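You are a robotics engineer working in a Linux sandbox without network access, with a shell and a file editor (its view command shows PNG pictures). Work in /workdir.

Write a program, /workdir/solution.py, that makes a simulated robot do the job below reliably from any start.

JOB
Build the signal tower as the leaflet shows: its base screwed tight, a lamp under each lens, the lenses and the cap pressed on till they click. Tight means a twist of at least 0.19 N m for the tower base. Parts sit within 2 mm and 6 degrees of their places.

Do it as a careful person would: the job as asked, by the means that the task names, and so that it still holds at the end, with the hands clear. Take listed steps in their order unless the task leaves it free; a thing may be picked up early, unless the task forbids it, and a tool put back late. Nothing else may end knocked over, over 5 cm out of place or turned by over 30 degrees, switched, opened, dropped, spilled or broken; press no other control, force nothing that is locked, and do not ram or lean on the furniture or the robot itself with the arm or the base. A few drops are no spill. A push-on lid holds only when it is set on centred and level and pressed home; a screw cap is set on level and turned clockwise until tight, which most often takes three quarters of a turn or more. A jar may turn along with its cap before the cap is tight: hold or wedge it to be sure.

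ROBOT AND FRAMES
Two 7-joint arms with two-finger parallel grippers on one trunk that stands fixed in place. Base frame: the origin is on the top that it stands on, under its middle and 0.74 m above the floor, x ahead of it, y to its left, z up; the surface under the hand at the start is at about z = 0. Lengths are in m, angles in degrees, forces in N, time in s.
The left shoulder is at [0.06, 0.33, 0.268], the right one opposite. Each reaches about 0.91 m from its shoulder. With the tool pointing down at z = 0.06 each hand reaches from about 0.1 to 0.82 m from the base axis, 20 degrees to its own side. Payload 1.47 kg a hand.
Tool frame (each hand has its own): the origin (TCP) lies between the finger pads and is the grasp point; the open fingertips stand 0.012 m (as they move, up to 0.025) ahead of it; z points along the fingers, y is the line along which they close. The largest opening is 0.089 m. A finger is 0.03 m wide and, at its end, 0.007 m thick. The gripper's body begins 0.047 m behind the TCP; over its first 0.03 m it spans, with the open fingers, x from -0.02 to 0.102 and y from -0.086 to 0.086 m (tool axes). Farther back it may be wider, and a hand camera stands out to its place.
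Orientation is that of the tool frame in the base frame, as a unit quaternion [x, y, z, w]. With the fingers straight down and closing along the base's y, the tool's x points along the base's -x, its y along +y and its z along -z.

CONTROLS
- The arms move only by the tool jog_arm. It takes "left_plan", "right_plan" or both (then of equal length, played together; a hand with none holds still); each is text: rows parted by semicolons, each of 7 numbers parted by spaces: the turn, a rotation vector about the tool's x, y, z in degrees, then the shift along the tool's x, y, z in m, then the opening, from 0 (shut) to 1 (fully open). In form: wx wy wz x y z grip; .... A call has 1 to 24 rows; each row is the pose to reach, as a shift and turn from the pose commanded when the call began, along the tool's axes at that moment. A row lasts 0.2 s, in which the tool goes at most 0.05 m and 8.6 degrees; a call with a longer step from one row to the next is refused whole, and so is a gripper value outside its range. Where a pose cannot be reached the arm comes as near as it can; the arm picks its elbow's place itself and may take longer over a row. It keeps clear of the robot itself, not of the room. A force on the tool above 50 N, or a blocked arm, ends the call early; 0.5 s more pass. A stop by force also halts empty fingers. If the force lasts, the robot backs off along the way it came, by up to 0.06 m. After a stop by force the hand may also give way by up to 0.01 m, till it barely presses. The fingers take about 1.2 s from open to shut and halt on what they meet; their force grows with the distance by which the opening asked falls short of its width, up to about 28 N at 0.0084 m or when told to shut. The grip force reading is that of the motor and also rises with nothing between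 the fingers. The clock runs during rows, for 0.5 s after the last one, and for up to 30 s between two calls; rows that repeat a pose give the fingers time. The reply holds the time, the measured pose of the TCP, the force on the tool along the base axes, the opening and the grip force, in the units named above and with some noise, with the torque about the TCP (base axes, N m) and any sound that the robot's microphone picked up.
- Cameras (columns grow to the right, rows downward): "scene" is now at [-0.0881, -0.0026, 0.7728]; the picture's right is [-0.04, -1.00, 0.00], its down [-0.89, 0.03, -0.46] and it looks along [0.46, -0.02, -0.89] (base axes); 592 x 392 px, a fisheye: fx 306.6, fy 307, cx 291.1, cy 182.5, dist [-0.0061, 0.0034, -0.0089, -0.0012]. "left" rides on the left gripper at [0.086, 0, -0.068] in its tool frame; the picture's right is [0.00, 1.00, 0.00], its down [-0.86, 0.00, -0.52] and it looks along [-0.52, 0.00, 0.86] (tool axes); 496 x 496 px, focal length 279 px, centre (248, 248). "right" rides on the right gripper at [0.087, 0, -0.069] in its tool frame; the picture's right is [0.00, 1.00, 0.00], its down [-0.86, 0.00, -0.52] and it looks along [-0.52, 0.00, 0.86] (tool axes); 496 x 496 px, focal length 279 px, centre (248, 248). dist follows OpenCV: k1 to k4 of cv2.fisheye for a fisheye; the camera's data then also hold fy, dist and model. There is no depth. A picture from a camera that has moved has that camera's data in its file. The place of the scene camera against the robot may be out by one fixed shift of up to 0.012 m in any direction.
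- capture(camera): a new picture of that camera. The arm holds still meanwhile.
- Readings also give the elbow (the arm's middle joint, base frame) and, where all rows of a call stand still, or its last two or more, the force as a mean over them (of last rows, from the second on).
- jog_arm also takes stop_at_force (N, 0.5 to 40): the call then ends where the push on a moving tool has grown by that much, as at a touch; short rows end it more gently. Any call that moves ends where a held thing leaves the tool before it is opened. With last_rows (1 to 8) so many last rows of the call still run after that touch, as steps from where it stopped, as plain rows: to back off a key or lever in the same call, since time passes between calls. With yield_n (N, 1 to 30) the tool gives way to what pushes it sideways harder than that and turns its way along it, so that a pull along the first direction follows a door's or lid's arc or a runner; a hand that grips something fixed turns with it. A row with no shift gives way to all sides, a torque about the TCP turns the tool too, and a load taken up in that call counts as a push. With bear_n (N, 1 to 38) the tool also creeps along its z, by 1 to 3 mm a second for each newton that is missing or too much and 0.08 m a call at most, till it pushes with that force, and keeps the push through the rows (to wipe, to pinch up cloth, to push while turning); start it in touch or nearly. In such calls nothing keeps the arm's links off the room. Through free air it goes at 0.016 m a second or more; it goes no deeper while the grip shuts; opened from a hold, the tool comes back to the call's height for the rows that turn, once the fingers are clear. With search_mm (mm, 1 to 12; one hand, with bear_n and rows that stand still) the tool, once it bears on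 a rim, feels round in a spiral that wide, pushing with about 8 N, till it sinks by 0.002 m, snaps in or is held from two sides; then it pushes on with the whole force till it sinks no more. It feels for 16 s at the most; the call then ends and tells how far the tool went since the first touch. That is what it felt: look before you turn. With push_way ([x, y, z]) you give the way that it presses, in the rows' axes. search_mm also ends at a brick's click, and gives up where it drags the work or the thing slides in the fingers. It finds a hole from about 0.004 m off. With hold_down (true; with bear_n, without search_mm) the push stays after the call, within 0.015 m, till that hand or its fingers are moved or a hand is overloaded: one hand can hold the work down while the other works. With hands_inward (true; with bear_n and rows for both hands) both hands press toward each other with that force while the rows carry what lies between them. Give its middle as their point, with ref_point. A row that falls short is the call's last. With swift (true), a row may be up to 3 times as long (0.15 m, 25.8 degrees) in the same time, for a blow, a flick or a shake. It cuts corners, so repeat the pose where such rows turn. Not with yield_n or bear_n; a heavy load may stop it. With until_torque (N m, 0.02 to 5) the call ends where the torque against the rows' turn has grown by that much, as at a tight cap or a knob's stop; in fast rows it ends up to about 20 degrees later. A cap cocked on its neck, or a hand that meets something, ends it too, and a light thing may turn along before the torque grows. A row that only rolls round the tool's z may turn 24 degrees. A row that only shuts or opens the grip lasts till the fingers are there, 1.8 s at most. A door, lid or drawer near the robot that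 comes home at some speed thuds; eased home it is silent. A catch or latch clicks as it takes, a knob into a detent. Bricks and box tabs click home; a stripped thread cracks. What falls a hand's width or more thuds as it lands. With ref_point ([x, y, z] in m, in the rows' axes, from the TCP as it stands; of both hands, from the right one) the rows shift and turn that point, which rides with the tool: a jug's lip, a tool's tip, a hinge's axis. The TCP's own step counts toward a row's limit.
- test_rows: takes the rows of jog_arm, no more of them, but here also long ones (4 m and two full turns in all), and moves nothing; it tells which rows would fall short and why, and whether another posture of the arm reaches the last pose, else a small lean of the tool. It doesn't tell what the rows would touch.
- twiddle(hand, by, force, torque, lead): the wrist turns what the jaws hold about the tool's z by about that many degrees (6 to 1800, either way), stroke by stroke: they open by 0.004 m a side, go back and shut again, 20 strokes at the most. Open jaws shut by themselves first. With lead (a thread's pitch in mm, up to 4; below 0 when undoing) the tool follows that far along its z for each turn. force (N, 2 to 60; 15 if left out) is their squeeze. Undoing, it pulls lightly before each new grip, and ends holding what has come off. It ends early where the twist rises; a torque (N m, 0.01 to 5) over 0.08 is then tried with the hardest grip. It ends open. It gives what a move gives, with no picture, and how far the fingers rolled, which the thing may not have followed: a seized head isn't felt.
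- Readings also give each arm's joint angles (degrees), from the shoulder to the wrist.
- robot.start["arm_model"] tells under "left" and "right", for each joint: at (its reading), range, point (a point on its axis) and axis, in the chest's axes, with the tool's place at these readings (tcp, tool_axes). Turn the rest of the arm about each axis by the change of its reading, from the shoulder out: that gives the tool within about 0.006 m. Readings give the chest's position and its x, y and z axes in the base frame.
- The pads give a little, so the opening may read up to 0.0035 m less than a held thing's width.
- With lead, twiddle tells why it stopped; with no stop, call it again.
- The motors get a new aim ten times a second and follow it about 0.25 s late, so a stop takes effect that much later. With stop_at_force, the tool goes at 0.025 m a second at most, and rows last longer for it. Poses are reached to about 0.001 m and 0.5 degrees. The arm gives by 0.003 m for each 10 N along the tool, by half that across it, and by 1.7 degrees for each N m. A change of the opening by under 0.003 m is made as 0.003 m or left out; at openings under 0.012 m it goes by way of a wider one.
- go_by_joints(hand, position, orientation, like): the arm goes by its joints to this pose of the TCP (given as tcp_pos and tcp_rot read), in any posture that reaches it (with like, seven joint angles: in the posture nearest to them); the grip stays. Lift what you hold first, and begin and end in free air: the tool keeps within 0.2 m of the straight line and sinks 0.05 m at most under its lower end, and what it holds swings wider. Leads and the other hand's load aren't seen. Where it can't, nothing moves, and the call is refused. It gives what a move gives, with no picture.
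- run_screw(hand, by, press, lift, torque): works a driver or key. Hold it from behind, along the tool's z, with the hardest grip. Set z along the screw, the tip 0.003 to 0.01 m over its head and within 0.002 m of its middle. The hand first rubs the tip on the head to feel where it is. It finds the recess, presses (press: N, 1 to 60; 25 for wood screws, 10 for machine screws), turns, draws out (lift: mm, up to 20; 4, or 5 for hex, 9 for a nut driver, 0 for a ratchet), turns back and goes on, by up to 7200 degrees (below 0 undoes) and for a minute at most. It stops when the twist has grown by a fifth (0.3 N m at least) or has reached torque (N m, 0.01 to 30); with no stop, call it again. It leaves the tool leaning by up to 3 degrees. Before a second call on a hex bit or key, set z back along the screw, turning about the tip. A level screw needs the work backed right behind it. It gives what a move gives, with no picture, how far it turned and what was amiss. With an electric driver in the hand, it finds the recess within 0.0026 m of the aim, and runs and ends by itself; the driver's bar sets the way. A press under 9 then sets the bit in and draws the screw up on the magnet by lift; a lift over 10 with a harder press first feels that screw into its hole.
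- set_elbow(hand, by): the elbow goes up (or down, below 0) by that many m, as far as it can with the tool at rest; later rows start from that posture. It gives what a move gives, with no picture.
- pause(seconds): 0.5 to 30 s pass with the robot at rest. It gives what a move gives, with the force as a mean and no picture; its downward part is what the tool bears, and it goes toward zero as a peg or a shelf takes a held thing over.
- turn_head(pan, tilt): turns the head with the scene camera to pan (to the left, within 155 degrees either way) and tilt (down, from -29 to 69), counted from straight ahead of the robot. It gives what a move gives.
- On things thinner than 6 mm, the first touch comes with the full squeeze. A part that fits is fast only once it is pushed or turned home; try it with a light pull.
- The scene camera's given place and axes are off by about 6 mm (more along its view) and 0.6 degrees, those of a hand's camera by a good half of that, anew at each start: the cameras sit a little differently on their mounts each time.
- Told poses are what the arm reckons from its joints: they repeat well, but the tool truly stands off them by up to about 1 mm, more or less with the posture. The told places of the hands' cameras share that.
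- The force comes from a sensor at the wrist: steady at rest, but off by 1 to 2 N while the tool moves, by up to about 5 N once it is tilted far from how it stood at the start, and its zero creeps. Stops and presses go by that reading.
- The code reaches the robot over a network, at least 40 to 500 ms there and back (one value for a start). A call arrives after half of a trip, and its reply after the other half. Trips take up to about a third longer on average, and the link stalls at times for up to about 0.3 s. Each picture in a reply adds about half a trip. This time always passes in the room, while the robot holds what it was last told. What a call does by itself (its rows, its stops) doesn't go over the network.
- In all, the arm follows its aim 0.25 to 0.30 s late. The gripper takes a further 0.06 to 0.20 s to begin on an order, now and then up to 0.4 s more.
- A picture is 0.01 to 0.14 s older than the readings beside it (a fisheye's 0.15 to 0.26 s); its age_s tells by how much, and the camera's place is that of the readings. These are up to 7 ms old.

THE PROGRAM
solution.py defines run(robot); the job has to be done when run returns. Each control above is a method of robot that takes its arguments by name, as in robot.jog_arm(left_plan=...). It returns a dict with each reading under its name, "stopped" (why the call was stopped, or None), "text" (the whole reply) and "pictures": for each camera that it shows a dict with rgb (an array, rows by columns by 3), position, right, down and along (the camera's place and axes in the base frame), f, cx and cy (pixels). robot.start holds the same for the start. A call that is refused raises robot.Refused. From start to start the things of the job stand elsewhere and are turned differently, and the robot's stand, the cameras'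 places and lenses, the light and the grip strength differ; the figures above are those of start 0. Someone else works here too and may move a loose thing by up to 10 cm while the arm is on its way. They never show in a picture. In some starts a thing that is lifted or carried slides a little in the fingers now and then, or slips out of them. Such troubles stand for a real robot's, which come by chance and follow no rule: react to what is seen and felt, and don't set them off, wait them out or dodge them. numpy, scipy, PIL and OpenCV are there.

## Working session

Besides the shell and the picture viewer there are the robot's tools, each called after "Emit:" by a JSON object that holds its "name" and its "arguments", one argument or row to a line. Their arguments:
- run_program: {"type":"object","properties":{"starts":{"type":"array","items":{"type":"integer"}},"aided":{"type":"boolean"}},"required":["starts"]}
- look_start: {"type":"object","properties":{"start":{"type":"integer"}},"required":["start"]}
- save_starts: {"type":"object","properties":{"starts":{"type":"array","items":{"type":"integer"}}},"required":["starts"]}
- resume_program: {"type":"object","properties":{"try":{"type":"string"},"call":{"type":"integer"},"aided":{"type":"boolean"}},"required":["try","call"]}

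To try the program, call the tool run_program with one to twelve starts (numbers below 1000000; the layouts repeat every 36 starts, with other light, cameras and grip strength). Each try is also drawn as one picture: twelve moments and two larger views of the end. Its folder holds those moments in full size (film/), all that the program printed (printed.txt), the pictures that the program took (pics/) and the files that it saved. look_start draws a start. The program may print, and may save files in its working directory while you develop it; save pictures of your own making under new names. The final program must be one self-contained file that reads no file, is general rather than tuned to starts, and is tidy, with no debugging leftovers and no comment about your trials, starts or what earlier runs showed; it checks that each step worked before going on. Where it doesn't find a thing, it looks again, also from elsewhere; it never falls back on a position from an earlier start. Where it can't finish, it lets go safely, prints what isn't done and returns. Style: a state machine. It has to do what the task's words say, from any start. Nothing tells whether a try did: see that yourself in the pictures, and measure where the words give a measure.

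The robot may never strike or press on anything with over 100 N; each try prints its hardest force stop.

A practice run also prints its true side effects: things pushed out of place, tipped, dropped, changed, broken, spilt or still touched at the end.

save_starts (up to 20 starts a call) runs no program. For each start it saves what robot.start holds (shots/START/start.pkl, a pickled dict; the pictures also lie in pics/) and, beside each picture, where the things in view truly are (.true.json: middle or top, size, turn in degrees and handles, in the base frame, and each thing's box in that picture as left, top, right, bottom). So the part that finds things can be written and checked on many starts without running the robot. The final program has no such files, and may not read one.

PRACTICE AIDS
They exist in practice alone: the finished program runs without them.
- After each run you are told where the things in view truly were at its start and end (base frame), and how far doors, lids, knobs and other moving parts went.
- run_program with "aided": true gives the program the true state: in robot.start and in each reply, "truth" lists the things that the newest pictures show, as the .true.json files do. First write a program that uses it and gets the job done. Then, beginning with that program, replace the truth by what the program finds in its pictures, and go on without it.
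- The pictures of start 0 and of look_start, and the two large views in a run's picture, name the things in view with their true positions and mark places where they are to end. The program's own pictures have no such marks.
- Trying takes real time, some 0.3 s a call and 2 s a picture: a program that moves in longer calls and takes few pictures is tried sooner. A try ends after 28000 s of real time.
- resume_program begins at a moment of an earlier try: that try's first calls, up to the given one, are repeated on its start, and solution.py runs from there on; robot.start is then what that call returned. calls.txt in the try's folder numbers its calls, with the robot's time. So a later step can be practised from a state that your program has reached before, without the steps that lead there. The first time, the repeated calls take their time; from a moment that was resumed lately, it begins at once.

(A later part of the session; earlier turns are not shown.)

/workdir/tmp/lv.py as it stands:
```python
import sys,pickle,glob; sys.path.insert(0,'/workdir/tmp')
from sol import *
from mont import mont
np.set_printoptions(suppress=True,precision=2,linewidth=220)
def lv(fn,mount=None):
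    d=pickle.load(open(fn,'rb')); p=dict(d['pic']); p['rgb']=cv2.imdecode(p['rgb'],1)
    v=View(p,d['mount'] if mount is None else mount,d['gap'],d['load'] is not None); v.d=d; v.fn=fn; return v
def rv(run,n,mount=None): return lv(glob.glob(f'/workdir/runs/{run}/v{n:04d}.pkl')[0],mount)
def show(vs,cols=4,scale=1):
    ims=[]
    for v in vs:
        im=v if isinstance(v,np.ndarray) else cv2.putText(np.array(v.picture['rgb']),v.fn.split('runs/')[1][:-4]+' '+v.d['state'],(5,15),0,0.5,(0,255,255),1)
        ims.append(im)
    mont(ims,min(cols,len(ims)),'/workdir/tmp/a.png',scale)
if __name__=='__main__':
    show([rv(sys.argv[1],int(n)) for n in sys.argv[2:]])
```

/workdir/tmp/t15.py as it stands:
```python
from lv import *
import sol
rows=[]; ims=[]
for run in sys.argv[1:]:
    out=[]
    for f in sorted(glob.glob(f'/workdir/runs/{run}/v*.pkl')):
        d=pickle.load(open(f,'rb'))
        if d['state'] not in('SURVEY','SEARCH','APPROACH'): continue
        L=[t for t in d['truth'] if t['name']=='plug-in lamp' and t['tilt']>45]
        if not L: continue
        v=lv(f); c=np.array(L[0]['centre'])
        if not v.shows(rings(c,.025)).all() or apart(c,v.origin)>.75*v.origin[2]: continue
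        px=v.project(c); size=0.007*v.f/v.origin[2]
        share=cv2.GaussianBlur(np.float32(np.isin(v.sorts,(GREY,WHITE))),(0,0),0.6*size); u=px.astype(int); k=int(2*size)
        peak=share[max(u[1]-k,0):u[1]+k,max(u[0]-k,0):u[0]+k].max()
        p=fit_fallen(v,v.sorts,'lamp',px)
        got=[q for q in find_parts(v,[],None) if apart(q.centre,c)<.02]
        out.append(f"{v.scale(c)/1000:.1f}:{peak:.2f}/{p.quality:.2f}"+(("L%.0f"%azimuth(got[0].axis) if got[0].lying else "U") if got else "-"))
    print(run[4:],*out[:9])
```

```bash
cd /workdir && cat src/job.py
```

```text
# ---------------------------------------------------------------------------- the job

SURVEY_PLACES = ((0.26, 0.38), (0.42, 0.34), (0.42, 0.13), (0.25, 0.12))
SEARCH_PLACES = SURVEY_PLACES + ((0.34, 0.0), (0.14, 0.15), (0.36, 0.52), (0.54, 0.44), (0.18, 0.54),
                                 (0.02, 0.16), (0.0, 0.52))
SIGHT_DISTANCES = (0.13, 0.16, 0.20, 0.25, 0.30)
FINGER_ROOM = 0.016
TIGHT_TORQUE, SEAT_FORCE, CLICK_FORCES, MEND_FORCE = 0.30, 8.0, (22.0, 28.0, 34.0), 21.0
ATTEMPTS_A_PART = 20


class GivingUp(Exception):
    """A part has been tried often enough."""


class State(Enum):
    PREPARE = auto()
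    SURVEY = auto()
    CALIBRATE = auto()
    CHOOSE = auto()
    SEARCH = auto()
    APPROACH = auto()
    GRIP = auto()
    TURN_OVER = auto()
    PUT_DOWN = auto()
    CARRY = auto()
    SEAT = auto()
    SCREW = auto()
    PRESS = auto()
    INSPECT = auto()
    MEND = auto()
    RECOVER = auto()
    FINISH = auto()
    END = auto()


def sighting(pose, target, distance):
    """The pose, shifted so that its camera sees the target from this far, along the fingers."""
    return pose.with_point([0.086 - 0.09 * distance, 0, distance - 0.068], target)


def grasp_pose(part, turn, lean, ground):
    """Where the tool stands to take the part."""
    if part.lying:      # so near its top that the fingers clear the table once it is stood up
        point = part.at(max(part.shape.height / 2, 0.022))
    else:
        point = part.top - (part.shape.grip_depth - 0.008) * UP
    reach = tip_reach(2 * part.shape.radius)
    pose = Pose(point, turn, lean).with_point([0, 0, reach - 0.008], point)
    lowest = pose.to_base([[x, 0, reach] for x in (-0.015, 0.015)])[:, 2].min()
    return pose.shifted(max(ground + 0.002 - lowest, 0) * UP)


def places_round(likely):
    """Where to look for a thing: where it is likely to be, then ever farther from there."""
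    places = [np.array([x, y * sign, 0]) for x, y in SEARCH_PLACES for sign in (1, -1)]
    return [likely * [1, 1, 0]] + sorted(places, key=lambda place: apart(place, likely))


class Guess:
    """Where round its measured place a hole may lie, given the spots that were tried in vain."""

    def __init__(self, play):
        span = np.arange(-0.005, 0.0051, 0.0002)
        self.offsets = np.dstack(np.meshgrid(span, span, [0.0]))
        self.play = play
        distance = np.linalg.norm(self.offsets, axis=2)
        self.odds = np.exp(-0.5 * (distance / 0.0008) ** 2) + 0.03 * np.exp(-0.5 * (distance / 0.002) ** 2)

    def best(self):
        odds = ndimage.gaussian_filter(self.odds, 0.5 * self.play / 0.0002, mode="constant")
        return self.offsets[np.unravel_index(odds.argmax(), odds.shape)]

    def rule_out(self, offset):
        distance = np.linalg.norm(self.offsets[..., :2] - offset[:2], axis=2)
        self.odds *= 1 - 0.97 * np.exp(-(distance / self.play) ** 6)


class Job:
    """The state machine; each state is a method that returns the next state."""

    def __init__(self, robot):
        readings = dict(robot.start)
        self.hands = [Hand(side, robot, readings) for side in ("left", "right")]
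        self.hand = self.hands[0]
        self.room = Room()
        self.ready = False          # whether the table is surveyed and the cameras are calibrated
        self.part = None            # the part in work
        self.grasp = None           # the pose in which it is taken
        self.seating = None         # how the tool is turned to put it on the tower
        self.fastened = False
        self.attempts = 0
        self.failed_turns = []      # turns of the tool at which the part wasn't seen or taken well
        self.clicks = 0             # how many had been heard when the part was taken
        self.search_places = []
        self.suspects = [LEAFLET[:count] for count in 2 * (3, 5, 7, 9)]     # the tower up to each lens
        self.trouble = None         # what went wrong last
        self.failed_in = None       # and in which state

    def run(self):
        state = State.PREPARE
        while state is not State.END:
            try:
                state = self.step(state)
            except Trouble as trouble:
                self.trouble, self.failed_in = str(trouble), state
                state = State.END if state is State.FINISH else State.RECOVER
            except GivingUp:
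                state = State.FINISH
        left = LEAFLET[len(self.room.tower):]
        if left:
            print(f"Not done: {', '.join(left)} ({self.trouble or 'it was tried again and again'}).")
        elif self.unlatched() > 0:
            print("Not done: all parts are on the tower, but not all of them were heard to click.")
        else:
            print("The tower is built.")

    def step(self, state):
        return getattr(self, state.name.lower())()

    # ------------------------------------------------------------------------ helpers

    @property
    def wanted(self):
        return LEAFLET[len(self.room.tower)]

    def count_attempt(self):
        self.attempts += 1
        if self.attempts > ATTEMPTS_A_PART:
            raise GivingUp

    def heard(self, sound):
        return sum(hand.heard.count(sound) for hand in self.hands)

    def unlatched(self):
        """How many of the lenses and the cap on the tower are loose, going by what was heard."""
        pressed = [kind for kind in self.room.tower if kind not in ("base", "lamp")]
        return len(pressed) - self.heard("snap") + self.heard("pop")

    def travel(self, goal):
        self.hand.travel(goal, Clearance(self.room.heights()))

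    def use(self, hand):
        """Takes this hand for the next moves, with the other one out of the way."""
        if hand is not self.hand:
            self.travel(self.hand.parking)
            self.hand = hand

    def hand_on_side(self, point):
        return self.hands[0 if point[1] > 0 else 1]

    def best_pose(self, poses, points, clearance):
        return min(poses, key=lambda pose: self.hand.strain(pose) + clearance.cost(pose.to_base(points)))

    def overlook(self, target):
        """A view of the table round the target from high up."""
        poses = [Pose(target, turn, -8).with_point([0.01, 0, 0.31], target) for turn in range(-180, 180, 15)]
        self.travel(self.best_pose(poses, self.hand.points(), Clearance(self.room.heights())))
        return self.hand.look()

    def seek_foot(self, likely):
        for place in places_round(likely):
            self.use(self.hand if abs(place[1]) < 0.2 else self.hand_on_side(place))
            view = self.overlook(place)
            self.room.note(view)
            if find_foot(view):
                return
        raise Trouble("the foot wasn't found")

    def plan_grasp(self, part):
        """The hand, the grasp and the viewpoint before it that keep clearest of things and limits."""
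        width = 2 * part.shape.radius
        points = hand_points(width, width + FINGER_ROOM)
        around, everything = Clearance(self.room.heights(without=part)), Clearance(self.room.heights())
        ground = self.room.ground(part.centre)
        if part.upright:
            options = [(turn, lean, 0.4 * lean) for turn in range(-180, 180, 10) for lean in (0, 10, 18, 25)]
        elif part.lying:
            along = azimuth(part.axis)
            options = [(along, 30, 0), (along + 180, 0, 60), (along, 0, 60)]
        else:
            options = [(turn, 30, 0) for turn in range(-180, 180, 10)]
        plans = []
        for hand in self.hands:
            crossing = np.clip(-60 * hand.sign * part.centre[1], 0, None) + (hand is not self.hand)
            for turn, lean, extra in options:
                grasp = grasp_pose(part, turn, lean, ground)
                cost = (crossing + extra + hand.strain(grasp) + around.cost(grasp.to_base(points))
                        + sum(12 for failed in self.failed_turns if abs(wrap(2 * (turn - failed))) < 50))
                for distance in SIGHT_DISTANCES:
                    sight = sighting(grasp if part.upright else replace(grasp, lean=0), part.top, distance)
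                    plans.append((cost + 25 * distance + 0.7 * hand.strain(sight)
                                  + everything.cost(sight.to_base(points)), hand, grasp, sight))
        return min(plans, key=lambda plan: plan[0])[1:]

    def gauge(self, view=None):
        """Allows for how far the held part has slid down in the fingers; a lamp is too small to tell."""
        hand = self.hand
        part = hand.pose.carries(hand.load)
        if part.kind != "lamp":
            slide = find_slide(view or hand.look(), part)
            hand.load = hand.pose.holds(part.moved(part.centre - slide * UP))

    def let_go(self):
        """Opens the fingers and lifts them off the part."""
        hand, load = self.hand, self.hand.load
        hand.set_opening(2 * load.shape.radius + FINGER_ROOM)
        hand.load = None
        lowest = hand.pose.to_base(hand.points())[:, 2].min()
        hand.rise(hand.pose.carries(load).top[2] + 0.012 - lowest)

    def free_hand(self):
        """Opens the fingers, after lowering what they still hold on to whatever is below."""
        hand = self.hand
        hand.ease()
        if hand.has_load():
            hand.feel(0.02, pace=0.003)
        hand.load = None
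        hand.set_opening(min(hand.gap + FINGER_ROOM, FULL_GAP))

    def over_tower(self, top, gap):
        """An upright pose with the fingertips at this height on the tower's axis."""
        point = self.room.foot.centre + (top + tip_reach(gap)) * UP
        turn = self.hand.pose.turn
        poses = [Pose(point, turn + change) for change in range(-180, 180, 15)]
        clearance, points = Clearance(self.room.heights(tower=False)), hand_points(gap)
        return min(poses, key=lambda pose: self.hand.strain(pose) + clearance.cost(pose.to_base(points))
                   + abs(pose.turn - turn) / 15)

    # ------------------------------------------------------------------------ states

    def prepare(self):
        for hand in sorted(self.hands, key=lambda hand: -abs(hand.pose.point[1])):
            hand.reset_posture()
        return State.SURVEY

    def survey(self):
        views = []
        for hand in self.hands:
            self.use(hand)
            views += [self.overlook(np.array([x, y * hand.sign, 0])) for x, y in SURVEY_PLACES]
        self.room.chart(views)
        for view in views:
            self.room.note(view)
        if not self.room.foot:
            self.seek_foot(np.mean([view.origin for view in views], axis=0))
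        return State.CALIBRATE

    def calibrate(self):
        for hand in self.hands[::-1]:
            self.use(hand)
            for _ in range(3):
                views = []
                for change, distance, ahead in ((0, 0.24, 0.02), (-75, 0.18, 0.04), (0, 0.17, 0.05), (75, 0.20, 0.02)):
                    target = self.room.foot.centre + BOLT_TOP * UP
                    turn = hand.outward(Pose(target, 0)) + change
                    pose = Pose(target, turn).with_point([ahead, 0, distance - 0.068], target)
                    self.travel(pose)
                    views.append(hand.look())
                    self.room.foot = find_foot(views[-1]) or self.room.foot
                result = calibrate(views)
                if result:
                    break
            else:
                raise Trouble("the views of the foot don't agree")
            hand.mount, self.room.foot = result
        self.ready = True
        return State.CHOOSE

    def choose(self):
        if len(self.room.tower) == len(LEAFLET):
            return State.MEND if self.unlatched() > 0 and self.suspects else State.FINISH
        socket = self.wanted not in ("lamp", "cap")
        parts = [part for part in self.room.parts if part.kind == self.wanted or (socket and part.kind == "lens")]
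        if not parts:
            return State.SEARCH
        self.count_attempt()
        self.part = min(parts, key=lambda part: (part.kind != self.wanted, not part.upright,
                                                 apart(part.centre, self.room.foot.centre)))
        return State.APPROACH

    def search(self):
        if not self.search_places:
            self.trouble = f"no {self.wanted} was found"
            return State.FINISH
        target = self.search_places.pop(0)
        self.use(self.hand_on_side(target))
        self.room.note(self.overlook(target))
        return State.CHOOSE

    def approach(self):
        """Looks at the part from above and again from just over it, with the fingers ready."""
        self.search_places = places_round(self.part.centre)
        hand, _, sight = self.plan_grasp(self.part)
        self.use(hand)
        hand.opening = 2 * self.part.shape.radius + FINGER_ROOM
        self.travel(sight)
        above = hand.look()
        self.room.forget(self.part)
        seen = [part for part in self.room.note(above) if part.family == self.part.family
                and apart(part.centre, self.part.centre) < 0.02]
        if not seen or seen[0].upright != self.part.upright or seen[0].axis @ self.part.axis < 0.85:
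            return State.CHOOSE
        part = seen[0]
        best_hand, grasp, _ = self.plan_grasp(part)
        if best_hand is not hand:
            return State.CHOOSE
        lowest = grasp.to_base(hand.points())[:, 2].min()
        over = grasp.shifted((part.top[2] + 0.012 - lowest) * UP)
        hand.travel(over, Clearance(self.room.heights(without=part)))
        if part.upright:
            close = hand.look()
            found = triangulate(above, close, part, 0.012)
            if not found:
                self.failed_turns.append(grasp.turn)
                self.trouble = f"the {part.kind} couldn't be measured"
                return State.CHOOSE
            part.centre = found.centre
            if part.family == "socket":
                part.identify(see_wall(close, part, []))
            if part.kind != self.wanted:
                return State.CHOOSE
            grasp = grasp_pose(part, grasp.turn, grasp.lean, part.at(0)[2])
        self.part, self.grasp = part, grasp
        return State.GRIP

    def grip(self):
        hand, part, grasp = self.hand, self.part, self.grasp
        hand.opening = 2 * part.shape.radius + FINGER_ROOM
        self.failed_turns.append(grasp.turn)
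        hand.move(grasp.at_height(hand.aim.point[2]))
        if hand.feel(grasp.point[2], 5, 0.003) and hand.pose.point[2] > grasp.point[2] + 0.004:
            raise Trouble(f"the fingers met something over the {part.kind}")
        hand.set_opening(0.0)
        hand.load = hand.pose.holds(part)
        hand.load.centre[1] = 0
        self.room.forget(part)
        if not hand.has_load():
            raise Trouble(f"the fingers missed the {part.kind}, or caught something with it")
        hand.rise(0.02)
        self.fastened, self.failed_turns, self.clicks = False, [], self.heard("snap")
        return State.CARRY if part.upright else State.TURN_OVER

    def turn_over(self):
        """Sets a fallen part down a quarter turn nearer to upright, or lying so that it can be."""
        self.set_down(self.grasp.lean - 90 if self.grasp.lean else 0)
        return State.CHOOSE

    def put_down(self):
        self.hand.ease()
        self.hand.rise(0.035)
        self.set_down(self.grasp.lean)
        return State.INSPECT

    def set_down(self, lean):
        """Sets the held part on a free place, where it can be taken well again, with the tool at this lean."""
        hand, load = self.hand, self.hand.load
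        heights = self.room.heights()
        clearance = Clearance(heights)
        taken = (heights > 0) | (self.room.sorts != WOOD)
        space = cv2.distanceTransform(np.uint8(~taken), cv2.DIST_L2, 3) * CELL
        here = hand.unwound(hand.pose)
        plans = []
        for place in self.room.places[::12, ::12].reshape(-1, 3):
            room = lookup(space, place) - load.shape.radius
            if room < 0.015 or not 0.24 < apart(place, hand.shoulder) < 0.55 or place[0] < 0.12:
                continue
            for turn in range(-180, 180, 20):
                pose = Pose(place, turn, lean)
                pose = pose.with_point(load.centre, place + (pose.carries(load).half_height + 0.001) * UP)
                part = pose.carries(load)
                poses = [pose] + [grasp_pose(part, azimuth(part.axis), 30, 0)] * bool(part.lying)
                plans.append((sum(map(hand.strain, poses)) + 20 * apart(place, here.point) + 200 * max(0.05 - room, 0)
                              + abs(hand.unwound(pose).turn - here.turn) / 60, poses))
        points = hand_points(hand.gap, hand.gap + FINGER_ROOM)
        plans = sorted(plans, key=lambda plan: plan[0])[:1000]
        pose = min(plans, key=lambda plan: plan[0] + sum(clearance.cost(p.to_base(points)) for p in plan[1]))[1][0]
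        hand.travel(pose.shifted(0.018 * UP), clearance)
        hand.feel(pose.point[2] - 0.012, pace=0.0015)
        part = hand.pose.carries(load)
        self.let_go()
        self.room.parts.append(part.moved(part.centre, part.axis * [1, 1, 0] if part.lying else part.axis.round()))

    def carry(self):
        """Brings the part beside the tower's top and finds where it has to go."""
        hand, room = self.hand, self.room
        for _ in range(3):
            goal = room.on_tower(room.tower + [self.wanted])
            target = room.foot.centre + room.tower_top() * UP
            around, everything = Clearance(room.heights(tower=False)), Clearance(room.heights())
            points = hand_points(hand.gap, hand.gap + FINGER_ROOM)
            plans = []
            for turn in range(-180, 180, 10):
                seat = Pose(target, turn, self.grasp.lean).with_point(hand.load.centre, goal.centre)
                cost = hand.strain(seat) + around.cost(seat.to_base(points)) + abs(wrap(turn - hand.pose.turn)) / 60
                for distance in SIGHT_DISTANCES[:3]:
                    sight = (sighting(seat, target, distance) if room.tower
                             else seat.with_point([0.06, 0, distance - 0.01], target))
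                    plans.append((cost + 25 * distance + 0.7 * hand.strain(sight)
                                  + everything.cost(sight.to_base(hand.points())), seat, sight))
            _, seat, sight = min(plans, key=lambda plan: plan[0])
            hand.travel(sight, everything)
            view = hand.look()
            foot = find_foot(view)
            if room.tower:
                top = spot(view, room.on_tower(room.tower), 0.02)
                axis = top and top.centre * [1, 1, 0]
            else:
                axis = foot and foot.centre
            if axis is not None and apart(axis, target) < 0.02:
                room.foot = Foot(axis, (foot or room.foot).turn)
                self.seating = seat
                self.gauge(view)
                return State.SEAT
            room.foot = foot or find_foot(self.overlook(room.foot.centre)) or room.foot
        raise Trouble("the tower's top doesn't look as it should")

    def seat(self):
        """Lowers the part over its place, and tries round about where it meets a rim.

        A lens or the cap is let go just short of its catch, so that the grip can't lever the tower.
        """
        hand, kind = self.hand, self.wanted
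        goal = self.room.on_tower(self.room.tower + [kind])
        rest = goal.centre + (BASE_LOOSE - BASE_SEAT if kind == "base" else 0) * UP
        rim = SOCKET_DEPTH if kind == "lamp" else SPIGOT
        floor = -0.006 if kind in ("base", "lamp") else 0.0036

        def holding_at(offset):
            return self.seating.with_point(hand.load.centre, rest + offset)

        def offset_now():
            return hand.pose.carries(hand.load).centre - rest

        hand.move(holding_at(max(self.room.tower_top() + 0.012 - goal.at(0)[2], offset_now()[2]) * UP))
        guess = Guess(0.0015)
        for _ in range(10):
            hand.move(holding_at(guess.best() + (rim + 0.009) * UP))
            self.gauge()
            hand.push(holding_at(floor * UP).point[2], SEAT_FORCE)
            if not hand.has_load():
                raise Trouble(f"the {kind} slipped out")
            if offset_now()[2] > 0.8 * rim:
                self.gauge()
            if offset_now()[2] <= 0.8 * rim or self.heard("snap") > self.clicks:
                self.let_go()
                self.fastened = kind == "lamp"
                return {"base": State.SCREW, "lamp": State.INSPECT}.get(kind, State.PRESS)
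            guess.rule_out(offset_now())
            hand.rise(rim + 0.009 - offset_now()[2])
        raise Trouble(f"the {kind} doesn't go on")

    def screw(self):
        """Runs the base down its thread, then tightens it while bearing down on the foot."""
        hand, shape = self.hand, SHAPES["base"]
        width = 2 * shape.radius
        pose = self.over_tower(BASE_LOOSE + shape.height - 0.031, width)
        hand.opening = width + FINGER_ROOM
        hand.move(pose.at_height(max(hand.aim.point[2], pose.point[2] + 0.045)))
        if hand.feel(pose.point[2], 5, 0.003):
            raise Trouble("the fingers met something over the base")
        for _ in range(3):
            if hand.drive("twiddle", by=1320, force=25, torque=0.15, lead=1000 * THREAD_PITCH):
                break
            hand.move(pose.at_height(hand.pose.point[2]))
        pose = hand.unwound(pose.shifted((BASE_SEAT - BASE_LOOSE) * UP))
        for _ in range(6):
            hand.move(pose)
            hand.set_opening(0.0)
            slack = hand.reading("wrist_torque")[2]
            stopped = hand.jog(line(pose, replace(pose, turn=pose.turn - 59), turn=3),
                               bear_n=12, until_torque=TIGHT_TORQUE)
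            hand.aim = hand.pose
            twist = hand.reading("wrist_torque")[2] - slack
            hand.set_opening(width + FINGER_ROOM)
            if stopped and abs(twist) > 0.22:
                self.fastened = True
                hand.reset_posture()
                return State.INSPECT
        raise Trouble("the base doesn't come tight")

    def press(self):
        """Presses on the part's top with the shut fingers till it clicks."""
        hand = self.hand
        pose = self.over_tower(self.room.on_tower(self.room.tower + [self.wanted]).top[2], 0.0)
        hand.move(pose.at_height(max(hand.aim.point[2], pose.point[2] + 0.022)))
        hand.set_opening(0.0)
        for force in CLICK_FORCES:
            hand.move(pose.shifted(0.009 * UP))
            hand.push(pose.point[2] - 0.005, force, slow=0.0085)
            hand.rise(0.009)
            if self.heard("snap") > self.clicks:
                break
        self.fastened = True
        return State.INSPECT

    def inspect(self):
        """Looks at the tower's top from above and from aslant, and goes on from what stands there."""
        hand, room = self.hand, self.room
        stages = [LEAFLET[:count] for count in range(len(room.tower) + 1, 0, -1)]
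        goal = room.on_tower(stages[0])
        pose = self.over_tower(goal.top[2] + 0.045, FULL_GAP)
        hand.opening = 0.075
        views = []
        for sight in (pose, sighting(pose, goal.top, 0.13)):
            self.travel(sight)
            views.append(hand.look())
        for stage in stages:
            goal = room.on_tower(stage)
            found = triangulate(*views, goal, 0.015)
            if found:
                break
        else:
            was = room.foot.centre
            self.seek_foot(was)
            if apart(was, room.foot.centre) > 0.005:
                return State.INSPECT
            if room.tower:
                raise Trouble("the tower's top doesn't look as it should")
            return State.CHOOSE
        if len(stage) <= len(room.tower):
            room.tower = list(stage)
            return State.CHOOSE
        centred, high = apart(found.centre, goal.centre) < 0.003, found.centre[2] - goal.centre[2]
        if centred and high < 0.003 and (self.fastened or goal.kind == "lamp"):
            room.tower.append(goal.kind)
            self.attempts, self.fastened, self.trouble = 0, False, None
            return State.CHOOSE
        self.count_attempt()
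        if centred and goal.kind == "base" and high < BASE_LOOSE - BASE_SEAT + 0.003:
            return State.SCREW
        if centred and high < 0.003:
            return State.PRESS
        self.part, self.grasp = found, grasp_pose(found, pose.turn, 0, 0)
        self.travel(pose)
        return State.GRIP

    def mend(self):
        """Takes a lens that may have come loose from the side, and presses it on again."""
        lens = self.room.on_tower(self.suspects.pop(0))
        width = 2 * lens.shape.radius
        clearance, points = Clearance(self.room.heights(tower=False)), hand_points(width, width + FINGER_ROOM)
        plans = []
        for hand in self.hands:
            for turn in range(-180, 180, 10):
                grasp = Pose(lens.centre, turn, -80).with_point([0, 0, 0.012], lens.centre - 0.002 * UP)
                ready = grasp.shifted(-0.06 * grasp.axes[:, 2])
                cost = sum(hand.strain(pose) + clearance.cost(pose.to_base(points)) for pose in (grasp, ready))
                plans.append((cost, hand, grasp, ready))
        _, hand, grasp, ready = min(plans, key=lambda plan: plan[0])
        self.use(hand)
        hand.opening = width + FINGER_ROOM
        self.travel(ready)
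        hand.move(grasp)
        hand.set_opening(0.0)
        hand.push(grasp.point[2] - 0.006, MEND_FORCE, slow=0.006)
        hand.set_opening(width + FINGER_ROOM)
        hand.move(ready)
        return State.CHOOSE

    def recover(self):
        """Gets the hand free after a trouble."""
        hand = self.hand
        if hand.has_load() and self.failed_in is not State.PUT_DOWN:
            return State.PUT_DOWN
        self.count_attempt()
        if hand.load is not None:
            self.search_places = places_round(hand.pose.point)
        self.free_hand()
        hand.reset_posture()
        return State.INSPECT if self.ready else State.PREPARE

    def finish(self):
        self.free_hand()
        self.travel(self.hand.parking)
        return State.END


def run(robot):
    Job(robot).run()
```

```bash
cd /workdir && cat src/motion.py; cat src/dev.py; cat resume.sh build.sh
```

```text
# ---------------------------------------------------------------------------- the hands

FULL_GAP, SHOULDER_HEIGHT, WRIST_LENGTH = 0.0888, 0.268, 0.247
NEAREST_WRIST, FARTHEST_WRIST, WIDEST_TURN = 0.212, 0.60, 130
ROW_SHIFT, ROW_TURN, ROWS_A_CALL = 0.03, 8.0, 24
SIDE_GIVE, PUSH_STEP = 0.00035, 0.0012       # m for each N from the side; m down
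PARK_POSTURE = [35, -40, -20, 135, -12, 80, 20]


class Trouble(Exception):
    """A move or a check went wrong; the message says what."""


@dataclass(frozen=True, eq=False)
class Pose:
    """A pose of the tool: its camera lies toward the azimuth turn, and it leans to that side."""
    point: np.ndarray
    turn: float
    lean: float = 0.0
    roll: float = 0.0

    @property
    def axes(self):
        return Rotation.from_euler("ZYX", [self.turn, self.lean, self.roll + 180], degrees=True).as_matrix()

    @property
    def wrist(self):
        return self.to_base([0, 0, -WRIST_LENGTH])

    def to_base(self, local):
        return self.point + np.asarray(local) @ self.axes.T

    def shifted(self, shift):
        return replace(self, point=self.point + shift)

    def at_height(self, z):
        return replace(self, point=np.r_[self.point[:2], z])

    def toward(self, other, share):
        return Pose(*(a + share * (b - a) for a, b in zip(astuple(self), astuple(other))))

    def wound_like(self, turn):
        """The same pose, with its turn counted within half a turn of this one."""
        return replace(self, turn=turn + wrap(self.turn - turn))

    def with_point(self, local, point):
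        """This pose, shifted so that a point of the tool's frame comes to the given point."""
        return self.shifted(point - self.to_base(local))

    def holds(self, part):
        """The part in the tool's frame."""
        return part.moved((part.centre - self.point) @ self.axes, part.axis @ self.axes)

    def carries(self, load):
        """A part given in the tool's frame, in the base frame."""
        return load.moved(self.to_base(load.centre), self.axes @ load.axis)


def line(start, end, shift=ROW_SHIFT, turn=ROW_TURN):
    """Evenly spaced poses after start, up to end."""
    swing = np.linalg.norm(np.subtract(astuple(end)[1:], astuple(start)[1:]))
    count = int(max(np.linalg.norm(end.point - start.point) / shift, swing / turn)) + 1
    return [start.toward(end, share) for share in np.arange(1, count + 1) / count]


def tip_reach(gap):
    """How far the fingertips stand ahead of the TCP at this opening."""
    return float(np.interp(gap, [0, 0.018, 0.036, 0.05, 0.0707, 0.0888],
                           [0.0245, 0.0254, 0.0245, 0.0231, 0.0186, 0.012]))


def hand_points(*gaps):
    """Points on the hand's surface in the tool's frame, with the fingers at each of these openings."""
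    finger = ((0, 0), (0.007, 0), (0.010, 0.010), (0.013, 0.020), (0.018, 0.040), (0.030, 0.048), (0.045, 0.056))
    points = [(x, side * (gap / 2 + out), tip_reach(gap) - back) for gap in gaps for side in (1, -1)
              for x in np.linspace(-0.015, 0.015, 5) for out, back in finger]
    points += [(x, y, -0.047) for x in np.linspace(-0.02, 0.104, 7) for y in np.linspace(-0.045, 0.045, 5)]
    wrist = [circle(np.array([0, 0, z]), 0.05, count=12) for z in np.arange(-0.08, -0.31, -0.04)]
    return np.vstack([points] + wrist)


class Hand:
    """One arm with its gripper and camera."""

    def __init__(self, side, robot, readings):
        self.side, self.robot, self.readings = side, robot, readings
        self.shoulder = PEDESTALS[side] + SHOULDER_HEIGHT * UP
        self.sign = np.sign(self.shoulder[1])
        self.parking = Pose(np.array([0.30, 0.40 * self.sign, 0.34]), 0.0)
        self.mount = np.zeros(6)
        self.opening = FULL_GAP
        self.load = None            # the held part, in the tool's frame
        self.aim = self.pose        # the commanded pose, from which rows count
        self.heard = ""

    def reading(self, name):
        return np.array(self.readings[f"{self.side}_{name}"], float)

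    @property
    def gap(self):
        return float(self.reading("finger_gap"))

    @property
    def pose(self):
        turn, lean, roll = Rotation.from_quat(self.reading("tcp_rot")).as_euler("ZYX", degrees=True)
        return Pose(self.reading("tcp_pos"), turn, lean, wrap(roll - 180))

    def call(self, control, **arguments):
        try:
            reply = getattr(self.robot, control)(**arguments)
        except self.robot.Refused as refusal:
            raise Trouble(f"{control} was refused: {refusal}") from refusal
        self.readings.update(reply)
        self.heard += reply["text"].partition("heard:")[2].partition("\n")[0]
        return reply

    def look(self):
        picture = self.call("capture", camera=self.side)["pictures"][self.side]
        return View(picture, self.mount, self.gap, holding=self.load is not None)

    def drive(self, control, **arguments):
        """Runs a control that picks its own way."""
        stopped = self.call(control, hand=self.side, **arguments)["stopped"]
        self.aim = self.pose
        return stopped

    def jog(self, poses, **options):
        """Goes through these poses; returns why it was stopped, or None."""
        for first in range(0, len(poses), ROWS_A_CALL):
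            part, axes = poses[first:first + ROWS_A_CALL], self.aim.axes
            rows = [np.r_[Rotation.from_matrix(axes.T @ pose.axes).as_rotvec(degrees=True),
                          (pose.point - self.aim.point) @ axes, self.opening / FULL_GAP] for pose in part]
            plan = ";".join(" ".join(f"{value:.6f}" for value in row) for row in rows)
            stopped = self.call("jog_arm", **{f"{self.side}_plan": plan}, **options)["stopped"]
            self.aim = self.pose if stopped else part[-1]
            if stopped:
                return stopped
        return None

    def way_to(self, pose, shift=ROW_SHIFT):
        return line(self.unwound(self.aim), self.unwound(pose), shift)

    def follow(self, poses):
        """Goes through these poses in free air and checks that it has arrived."""
        goal = poses[-1]
        for _ in range(3):
            stopped = self.jog(poses + [goal] * 2)
            if stopped:
                raise Trouble(f"the {self.side} arm was stopped: {stopped.partition(';')[0]}")
            here = self.pose.wound_like(goal.turn)
            if max(np.linalg.norm(here.point - goal.point), np.linalg.norm(here.wrist - goal.wrist) / 2) < 0.0018:
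                self.aim = goal.toward(here, 0.25)
                return
            self.aim = here
            poses = self.way_to(goal)
        raise Trouble(f"the {self.side} arm fell short")

    def move(self, pose):
        self.follow(self.way_to(pose))

    def rise(self, height):
        self.move(self.aim.shifted(height * UP))

    def feel(self, z, force=3.0, pace=0.0008):
        """Goes gently down to this height; tells whether it met something on the way."""
        goal = self.aim.at_height(z)
        if not self.jog(self.way_to(goal, pace), stop_at_force=force):
            return False
        self.aim = goal.at_height(self.pose.point[2])
        return True

    def push(self, z, force, slow=0.0):
        """Pushes down with this force, to this height at most, and eases off again.

        From the first touch, or from slow above that height, it goes step by step and gives way to
        the side, so a chamfer can guide it and the tower isn't levered.
        """
        zero = self.reading("ft_force")
        self.feel(z + slow)
        for _ in range(40):
            felt = self.reading("ft_force") - zero
            if felt[2] > force or self.pose.point[2] < z + 0.001:
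                break
            if self.jog([self.aim.shifted(np.r_[SIDE_GIVE * felt[:2], -PUSH_STEP])] * 3):
                break
        self.ease()

    def ease(self):
        """Takes the load off the arm by commanding the place where the tool really is."""
        goal = replace(self.aim, point=self.pose.point)
        self.jog(self.way_to(goal, 0.002) + [goal] * 2)

    def set_opening(self, opening):
        self.opening = opening
        self.jog([self.aim])

    def has_load(self):
        """Whether the fingers stand as wide as the part that they should hold."""
        return self.load is not None and -0.004 < self.gap - 2 * self.load.shape.radius < 0.0012

    def points(self):
        """Points on the hand and on what it holds, in the tool's frame."""
        points = hand_points(self.gap)
        return points if self.load is None else np.vstack([points, self.load.outline()])

    def outward(self, pose):
        """The turn at which the wrist's last joint is in the middle of its range."""
        return azimuth(pose.wrist - self.shoulder)

    def unwound(self, pose):
        return pose.wound_like(self.outward(pose))

    def strain(self, pose):
        """A cost that grows as the pose nears the limits of the arm."""
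        reach = np.linalg.norm(pose.wrist - self.shoulder)
        turn = abs(wrap(pose.turn - self.outward(pose)))
        straight_wrist = max(-pose.lean - 15, 0) * max(np.cos(np.radians(turn)) + 0.45, 0)
        return ((turn / 70) ** 2 + 10 * max(turn - WIDEST_TURN, 0) + straight_wrist
                + 4000 * max(NEAREST_WRIST - reach, 0) + 4000 * max(reach - FARTHEST_WRIST, 0))

    def travel(self, goal, clearance):
        """Goes to the goal, up and over whatever stands in the way, no higher than needed."""
        start, goal = self.unwound(self.aim), self.unwound(goal)
        way = [start] + line(start, goal, ROW_SHIFT / 2, ROW_TURN / 2)
        points = self.points()
        needed = []
        for pose in way:
            clear = clearance.depth(pose.to_base(points), 0.016) + 0.015
            room = np.sqrt(max(NEAREST_WRIST ** 2 - apart(pose.wrist, self.shoulder) ** 2, 0))
            folded = room + SHOULDER_HEIGHT - pose.wrist[2] if room else 0
            needed.append(pose.point[2] + max(clear, folded, 0))
        needed = ndimage.maximum_filter1d(np.minimum(needed, 0.42), 3)
        heights = np.minimum(np.maximum.accumulate(needed), np.maximum.accumulate(needed[::-1])[::-1])
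        corners = [pose.at_height(z) for pose, z in zip(way, heights)]
        corners = [start] + corners[:-1:2] + [corners[-1], goal]
        self.follow([pose for a, b in zip(corners, corners[1:]) for pose in line(a, b, 1.5 * ROW_SHIFT, 8.4)])

    def reset_posture(self):
        """Goes to the parking place by its joints, which also brings the elbow up and out."""
        x, y, _ = self.aim.point
        self.jog(self.way_to(replace(self.aim, point=np.array([min(x, 0.38), y, 0.36]))))
        self.drive("go_by_joints", position=self.parking.point.tolist(), like=PARK_POSTURE,
                   orientation=Rotation.from_matrix(self.parking.axes).as_quat().tolist())


# ======================================================================= development harness
import pickle, time, traceback
np.set_printoptions(suppress=True, precision=1, linewidth=220)
LOG = open("log.txt", "w", buffering=1)
def log(*a): print(*a, file=LOG)
_KN = {'plug-in lamp':'lamp','tower cap':'cap','tower base':'base','green lens':'green','blue lens':'blue','red lens':'red','orange lens':'orange','weighted tower foot':'foot'}
class Spy:
    def __init__(s, robot):
        s.robot, s.n, s.job, s.Refused, s.start, s.state = robot, 0, None, robot.Refused, robot.start, ""
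    def __getattr__(s, name):
        def call(**k):
            s.n += 1
            try: r = getattr(s.robot, name)(**k)
            except s.robot.Refused as e:
                log(f" #{s.n} {name} REFUSED {e}"); raise
            h = s.job.hand; side = k.get("hand") or k.get("camera") or ("left" if "left_plan" in k else "right")
            if name == "capture":
                h = [x for x in s.job.hands if x.side == side][0]
                load = h.load and (h.load.kind, h.load.centre, h.load.axis)
                p = dict(r["pictures"][side]); ok, p["rgb"] = cv2.imencode(".png", p["rgb"])
                pickle.dump(dict(pic=p, truth=r.get("truth"), side=side, mount=h.mount, gap=h.gap, load=load, state=s.state, tower=list(s.job.room.tower),
                                 pos=h.reading("tcp_pos"), rot=h.reading("tcp_rot")), open(f"v{s.n:04d}.pkl", "wb"))
                extra = ""
                for t in r.get("truth") or []:
                    if t["name"] in _KN:
                        c = np.array(t["centre"])
                        if h.load is not None and _KN[t["name"]] == h.load.kind and np.linalg.norm(c - h.pose.to_base(h.load.centre)) < 0.02:
                            extra += f" HELD true-believed {((c - h.pose.point) @ h.pose.axes - h.load.centre) * 1000} tilt {t['tilt']}"
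                        elif s.job.room.foot and apart(c, s.job.room.foot.centre) < 0.03 and s.state in ("INSPECT", "EXAMINE", "CARRY") and (c[2] > s.job.room.tower_top() - 0.03 or t['tilt'] or 'foot' in t['name']):
                            extra += f" {_KN[t['name']]}{np.round(c * 1000).astype(int).tolist()}" + (f"T{t['tilt']}" if t['tilt'] else "") + (f"y{t['yaw']:.0f}" if 'foot' in t['name'] else "")
                log(f" #{s.n} look {side}{extra}")
            else:
                text = [x[:300] for x in r["text"].split("\n") if x.strip() and not x.startswith(("left_", "right_", "chest", "head", "time_s", "left joints", "right joints"))]
                opts = {a: b for a, b in k.items() if "plan" not in a and a not in ("hand", "like", "orientation", "position")}
                rows = k.get(side + "_plan", "").count(";") + 1
                if side + "_tcp_pos" in r:
                    ax = Rotation.from_quat(r[side + "_tcp_rot"]).as_matrix()
                    log(f" #{s.n} t{r['time_s']:.0f} {name[:3]} {side[0]} r{rows} {opts or ''} p{np.array(r[side + '_tcp_pos']) * 1000} y{wrap(azimuth(ax[:, 1]) + 90):.0f} l{-np.degrees(np.arcsin(ax[2, 0])):.0f} F{np.array(r[side + '_ft_force'])} Tz{r[side + '_wrist_torque'][2]:.2f} g{r[side + '_finger_gap'] * 1000:.1f}",
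                        np.round(r[side + "_joint angles"]).astype(int).tolist() if rows > 6 or name != "jog_arm" else "", text or "")
                else: log(f" #{s.n} {name}", {a: b for a, b in r.items()})
            return r
        return call
LAST, _tri = [], triangulate
def triangulate(*a):
    LAST.append(_tri(*a)); return LAST[-1]
import zlib, base64
def enc(x):
    if isinstance(x, State): return None
    if isinstance(x, (Part, Foot, Pose)): return {"__c": type(x).__name__, **{k: enc(v) for k, v in vars(x).items()}}
    if isinstance(x, list): return [enc(v) for v in x]
    return x
def dec(x):
    if isinstance(x, dict) and "__c" in x: return globals()[x["__c"]](**{k: dec(v) for k, v in x.items() if k != "__c"})
    if isinstance(x, list): return [dec(v) for v in x]
    return x
def snapshot(s, state):
    d = dict(state=state.name, n=s.spy.n, hand=s.hands.index(s.hand), part_index=next((i for i, p in enumerate(s.room.parts) if p is s.part), None),
             job={k: enc(v) for k, v in vars(s).items() if k not in ("hands", "hand", "room", "spy", "first")},
             room={k: enc(v) for k, v in vars(s.room).items() if k != "places"},
             readings={k: v for k, v in s.hand.readings.items() if k not in ("pictures", "truth", "arm_model")},
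             hands=[{k: enc(v) for k, v in vars(h).items() if k in ("mount", "opening", "load", "aim", "heard")} for h in s.hands])
    open(f"s{s.spy.n:04d}_{state.name}.bin", "wb").write(zlib.compress(pickle.dumps(d), 3))
SNAP = None
class DevJob(Job):
    first = None
    def step(s, state):
        if s.first: state, s.first = s.first, None
        if state.name not in ("CHOOSE", "PREPARE"): snapshot(s, state)
        s.spy.state = state.name
        log(f"== {state.name} {s.wanted if len(s.room.tower) < 10 else ''} #{s.spy.n}")
        t = time.process_time()
        try: nxt = Job.step(s, state)
        except Trouble as e:
            log("!! TROUBLE", e); print(f"#{s.spy.n} {state.name} {len(s.room.tower)}: {str(e)[:150]}"); raise
        if state.name in ("SURVEY", "SEARCH") or (state.name == "APPROACH" and nxt.name != "GRIP"):
            log("   parts", [(p.kind, np.round(p.centre * 1000).astype(int).tolist(), "U" if p.upright else f"L{azimuth(p.axis):.0f}" if p.lying else "I", round(float(p.quality), 2)) for p in s.room.parts])
        if state.name == "SURVEY":
            cv2.imwrite("map.png", np.uint8(np.clip(np.sqrt(s.room.heights() / 0.2), 0, 1) * 255).T[::-1, ::-1]); cv2.imwrite("map_sorts.png", (s.room.sorts * 28).T[::-1, ::-1])
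        if state.name == "CALIBRATE": log("   mounts", [np.r_[h.mount[:3] * 1000, np.degrees(h.mount[3:]) * 10] for h in s.hands])
        if state.name == "APPROACH": log("   part", s.part.kind, s.part.centre * 1000, s.part.axis, "->", nxt.name)
        if state.name == "CARRY": log("   axis", s.room.foot.centre * 1000)
        if state.name == "INSPECT": log("   found", LAST and (LAST[-1] and (LAST[-1].kind, LAST[-1].centre * 1000)), "axis", s.room.foot.centre * 1000, "->", nxt.name)
        if time.process_time() - t > 3: log("   cpu", round(time.process_time() - t, 1))
        return nxt
def run(robot):
    spy = Spy(robot)
    if SNAP: d = pickle.loads(zlib.decompress(base64.b64decode(SNAP))); spy.start = d["readings"]
    job = spy.job = DevJob(spy); job.spy = spy
    if SNAP:
        vars(job).update({k: dec(v) for k, v in d["job"].items()}); vars(job.room).update({k: dec(v) for k, v in d["room"].items()})
        for h, e in zip(job.hands, d["hands"]): vars(h).update({k: dec(v) for k, v in e.items()})
        job.hand, job.first, spy.n = job.hands[d["hand"]], State[d["state"]], d["n"]
        if d["part_index"] is not None: job.part = job.room.parts[d["part_index"]]
        if "experiment" in globals() and not experiment(job): return
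    try: job.run()
    except Exception: traceback.print_exc(); log(traceback.format_exc())
    print("calls", spy.n, "time", job.hand.readings["time_s"])
#!/bin/bash
# resume.sh RUN CALL [experiment.py] : dev build that goes on from the snapshot at that call
cd /workdir; ./build.sh dev
f=$(ls -t runs/$1/s$(printf %04d $2)_*.bin | head -1); echo $f
echo "SNAP = '$(base64 -w0 $f)'" >> solution.py
[ -n "$3" ] && cat $3 >> solution.py
true
#!/bin/bash
# build.sh [dev]  -> solution.py
cd /workdir
cat src/vision.py src/room.py src/motion.py src/job.py > tmp/sol.py
cp tmp/sol.py solution.py
if [ "$1" = dev ]; then cat src/dev.py >> solution.py; fi
python3 -c "import ast;ast.parse(open('solution.py').read())" && wc -l solution.py
```

```bash
cd /workdir/tmp && export OMP_NUM_THREADS=1 && ../build.sh dev && time python3 t15.py 036_start62 036_start47 035_start39 034_start{2,4,22,32,35}
```

```text
1782 solution.py
start62 1.3:0.75/0.51- 0.7:0.58/0.38- 0.7:0.71/0.45- 0.8:0.71/0.40- 0.8:0.73/0.40-
start47 1.7:0.77/0.91L-12 2.2:0.83/0.87L-8
start39 1.6:0.69/0.58L-160 2.1:0.81/0.85L20 2.1:0.83/0.91L20
start2 0.8:0.91/1.01L84 0.7:0.81/0.91L84 0.7:0.85/0.85- 1.7:0.71/0.73L80 1.5:0.89/0.99L80 2.2:0.84/1.00L80
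start4 0.8:0.82/0.90- 0.7:0.86/0.82L-80 0.8:0.92/0.96- 2.2:0.76/0.79L92 2.1:0.79/0.99L88 1.8:0.85/0.87L88 2.2:0.78/0.96L100
start22 0.9:0.90/0.98L96 0.8:0.82/0.91- 0.7:0.84/0.87L-72 0.7:0.89/0.89- 1.5:0.86/0.89L100 1.5:0.84/0.85L100 2.3:0.80/0.94L100
start32 0.9:0.90/0.88- 0.7:0.83/0.87- 0.7:0.80/0.58- 1.3:0.87/0.68L56 1.7:0.66/0.56L64 1.9:0.80/0.77L72 1.4:0.88/0.94L64 2.2:0.82/0.95L60
start35 0.8:0.85/0.98- 0.7:0.90/0.99L-68 0.8:0.92/0.97- 1.5:0.85/0.92L104 1.8:0.82/0.81L104 2.2:0.80/1.00L100
real	0m48.428s
user	0m46.697s
sys	0m0.772s
```

```bash
cd /workdir && cat tmp/ev.sh tmp/lg.sh; tmp/ev.sh 036_start62 | grep -v "HELD\|snap\|FINISH" | cut -c1-300 | head -40; grep -n "== \|parts" runs/036_start62/log.txt | tail -70 | cut -c1-250
```

```text
#!/bin/bash
# ev.sh run : key events
for r in "$@"; do echo "=== $r"; grep -E "HELD|TROUBLE|heard|Traceback|Error|REFUSED|out of reach|== (RECOVER|SEARCH|EXAMINE|PUT_DOWN|TURN_OVER|FINISH)|slip|slid|left the|leant|MEND" /workdir/runs/$r/log.txt | sed -E 's/ jog (.) r[0-9]+ .*(F\[[^]]*\]).*(heard[^]]*)\]/ \1 \2 \3/; s/look (left|right).*HELD true-believed ([^]]*\] tilt [0-9]+).*/\1 HELD \2/; s/  +/ /g' | cut -c1-${W:-140}; done
#!/bin/bash
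# lg.sh run from to : compact log between calls
awk -v a=$2 -v b=$3 '{ if (match($0,/#[0-9]+/)) n=substr($0,RSTART+1,RLENGTH-1)+0; if (n>=a && n<=b) print }' /workdir/runs/$1/log.txt | sed -e "s/\[\"stopped in row \([0-9]*\) ([a-z]* hand): the force on the tool changed by as much as was asked[^\"]*\"/[stop\1/" -e "s/{'stop_at_force': /{/" -e 's/  */ /g' | cut -c1-${4:-200}
=== 036_start62
== SEARCH lamp #284
== SEARCH lamp #286
== SEARCH lamp #288
== SEARCH lamp #290
== SEARCH lamp #292
== SEARCH lamp #294
== SEARCH lamp #296
== SEARCH lamp #298
== SEARCH lamp #300
== SEARCH lamp #302
== SEARCH lamp #304
== SEARCH lamp #306
== SEARCH lamp #309
== SEARCH lamp #311
== SEARCH lamp #314
== SEARCH lamp #317
== SEARCH lamp #320
== SEARCH lamp #323
== SEARCH lamp #325
== SEARCH lamp #327
== SEARCH lamp #329
== SEARCH lamp #331
== SEARCH lamp #333
== SEARCH lamp #335
371:== CHOOSE lamp #286
372:== SEARCH lamp #286
375:   parts [('cap', [365, 237, 14], 'U', 0.8), ('red', [250, -262, 26], 'U', 0.9)]
376:== CHOOSE lamp #288
377:== SEARCH lamp #288
380:   parts [('cap', [365, 237, 14], 'U', 0.8), ('red', [251, -261, 26], 'U', 0.96)]
381:== CHOOSE lamp #290
382:== SEARCH lamp #290
385:   parts [('cap', [365, 237, 14], 'U', 0.8), ('red', [249, -261, 26], 'U', 0.97)]
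386:== CHOOSE lamp #292
387:== SEARCH lamp #292
390:   parts [('cap', [365, 237, 14], 'U', 0.8), ('red', [249, -263, 26], 'U', 0.72)]
391:== CHOOSE lamp #294
392:== SEARCH lamp #294
395:   parts [('cap', [365, 237, 14], 'U', 0.8), ('red', [250, -260, 26], 'U', 0.97)]
396:== CHOOSE lamp #296
397:== SEARCH lamp #296
400:   parts [('cap', [365, 237, 14], 'U', 0.8), ('red', [250, -260, 26], 'U', 0.97)]
401:== CHOOSE lamp #298
402:== SEARCH lamp #298
405:   parts [('cap', [365, 237, 14], 'U', 0.8), ('red', [250, -260, 26], 'U', 0.97)]
406:== CHOOSE lamp #300
407:== SEARCH lamp #300
410:   parts [('cap', [365, 237, 14], 'U', 0.8), ('red', [250, -260, 26], 'U', 0.97)]
411:== CHOOSE lamp #302
412:== SEARCH lamp #302
415:   parts [('cap', [365, 237, 14], 'U', 0.8), ('red', [249, -259, 26], 'U', 0.97)]
416:== CHOOSE lamp #304
417:== SEARCH lamp #304
420:   parts [('cap', [365, 237, 14], 'U', 0.8), ('red', [249, -259, 26], 'U', 0.97)]
421:== CHOOSE lamp #306
422:== SEARCH lamp #306
426:   parts [('red', [249, -259, 26], 'U', 0.97), ('cap', [364, 238, 14], 'U', 0.98)]
427:== CHOOSE lamp #309
428:== SEARCH lamp #309
431:   parts [('red', [249, -259, 26], 'U', 0.97), ('cap', [364, 238, 14], 'U', 0.96)]
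432:== CHOOSE lamp #311
433:== SEARCH lamp #311
437:   parts [('red', [249, -259, 26], 'U', 0.97), ('cap', [364, 238, 14], 'U', 0.96)]
438:== CHOOSE lamp #314
439:== SEARCH lamp #314
443:   parts [('red', [249, -259, 26], 'U', 0.97), ('cap', [364, 238, 14], 'U', 0.94)]
444:== CHOOSE lamp #317
445:== SEARCH lamp #317
449:   parts [('red', [249, -259, 26], 'U', 0.97), ('cap', [364, 238, 14], 'U', 0.94)]
450:== CHOOSE lamp #320
451:== SEARCH lamp #320
455:   parts [('red', [249, -259, 26], 'U', 0.97), ('cap', [364, 238, 14], 'U', 0.94)]
456:== CHOOSE lamp #323
457:== SEARCH lamp #323
460:   parts [('red', [249, -259, 26], 'U', 0.97), ('cap', [365, 238, 14], 'U', 0.97)]
461:== CHOOSE lamp #325
462:== SEARCH lamp #325
465:   parts [('red', [249, -259, 26], 'U', 0.97), ('cap', [365, 239, 14], 'U', 0.95)]
466:== CHOOSE lamp #327
467:== SEARCH lamp #327
470:   parts [('red', [249, -259, 26], 'U', 0.97), ('cap', [365, 239, 14], 'U', 0.95)]
471:== CHOOSE lamp #329
472:== SEARCH lamp #329
475:   parts [('red', [249, -259, 26], 'U', 0.97), ('cap', [367, 240, 14], 'U', 0.72)]
476:== CHOOSE lamp #331
477:== SEARCH lamp #331
480:   parts [('red', [249, -259, 26], 'U', 0.97), ('cap', [367, 240, 14], 'U', 0.72)]
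481:== CHOOSE lamp #333
482:== SEARCH lamp #333
485:   parts [('red', [249, -259, 26], 'U', 0.97), ('cap', [367, 240, 14], 'U', 0.72)]
486:== CHOOSE lamp #335
487:== SEARCH lamp #335
488:   parts [('red', [249, -259, 26], 'U', 0.97), ('cap', [367, 240, 14], 'U', 0.72)]
489:== FINISH lamp #335
```

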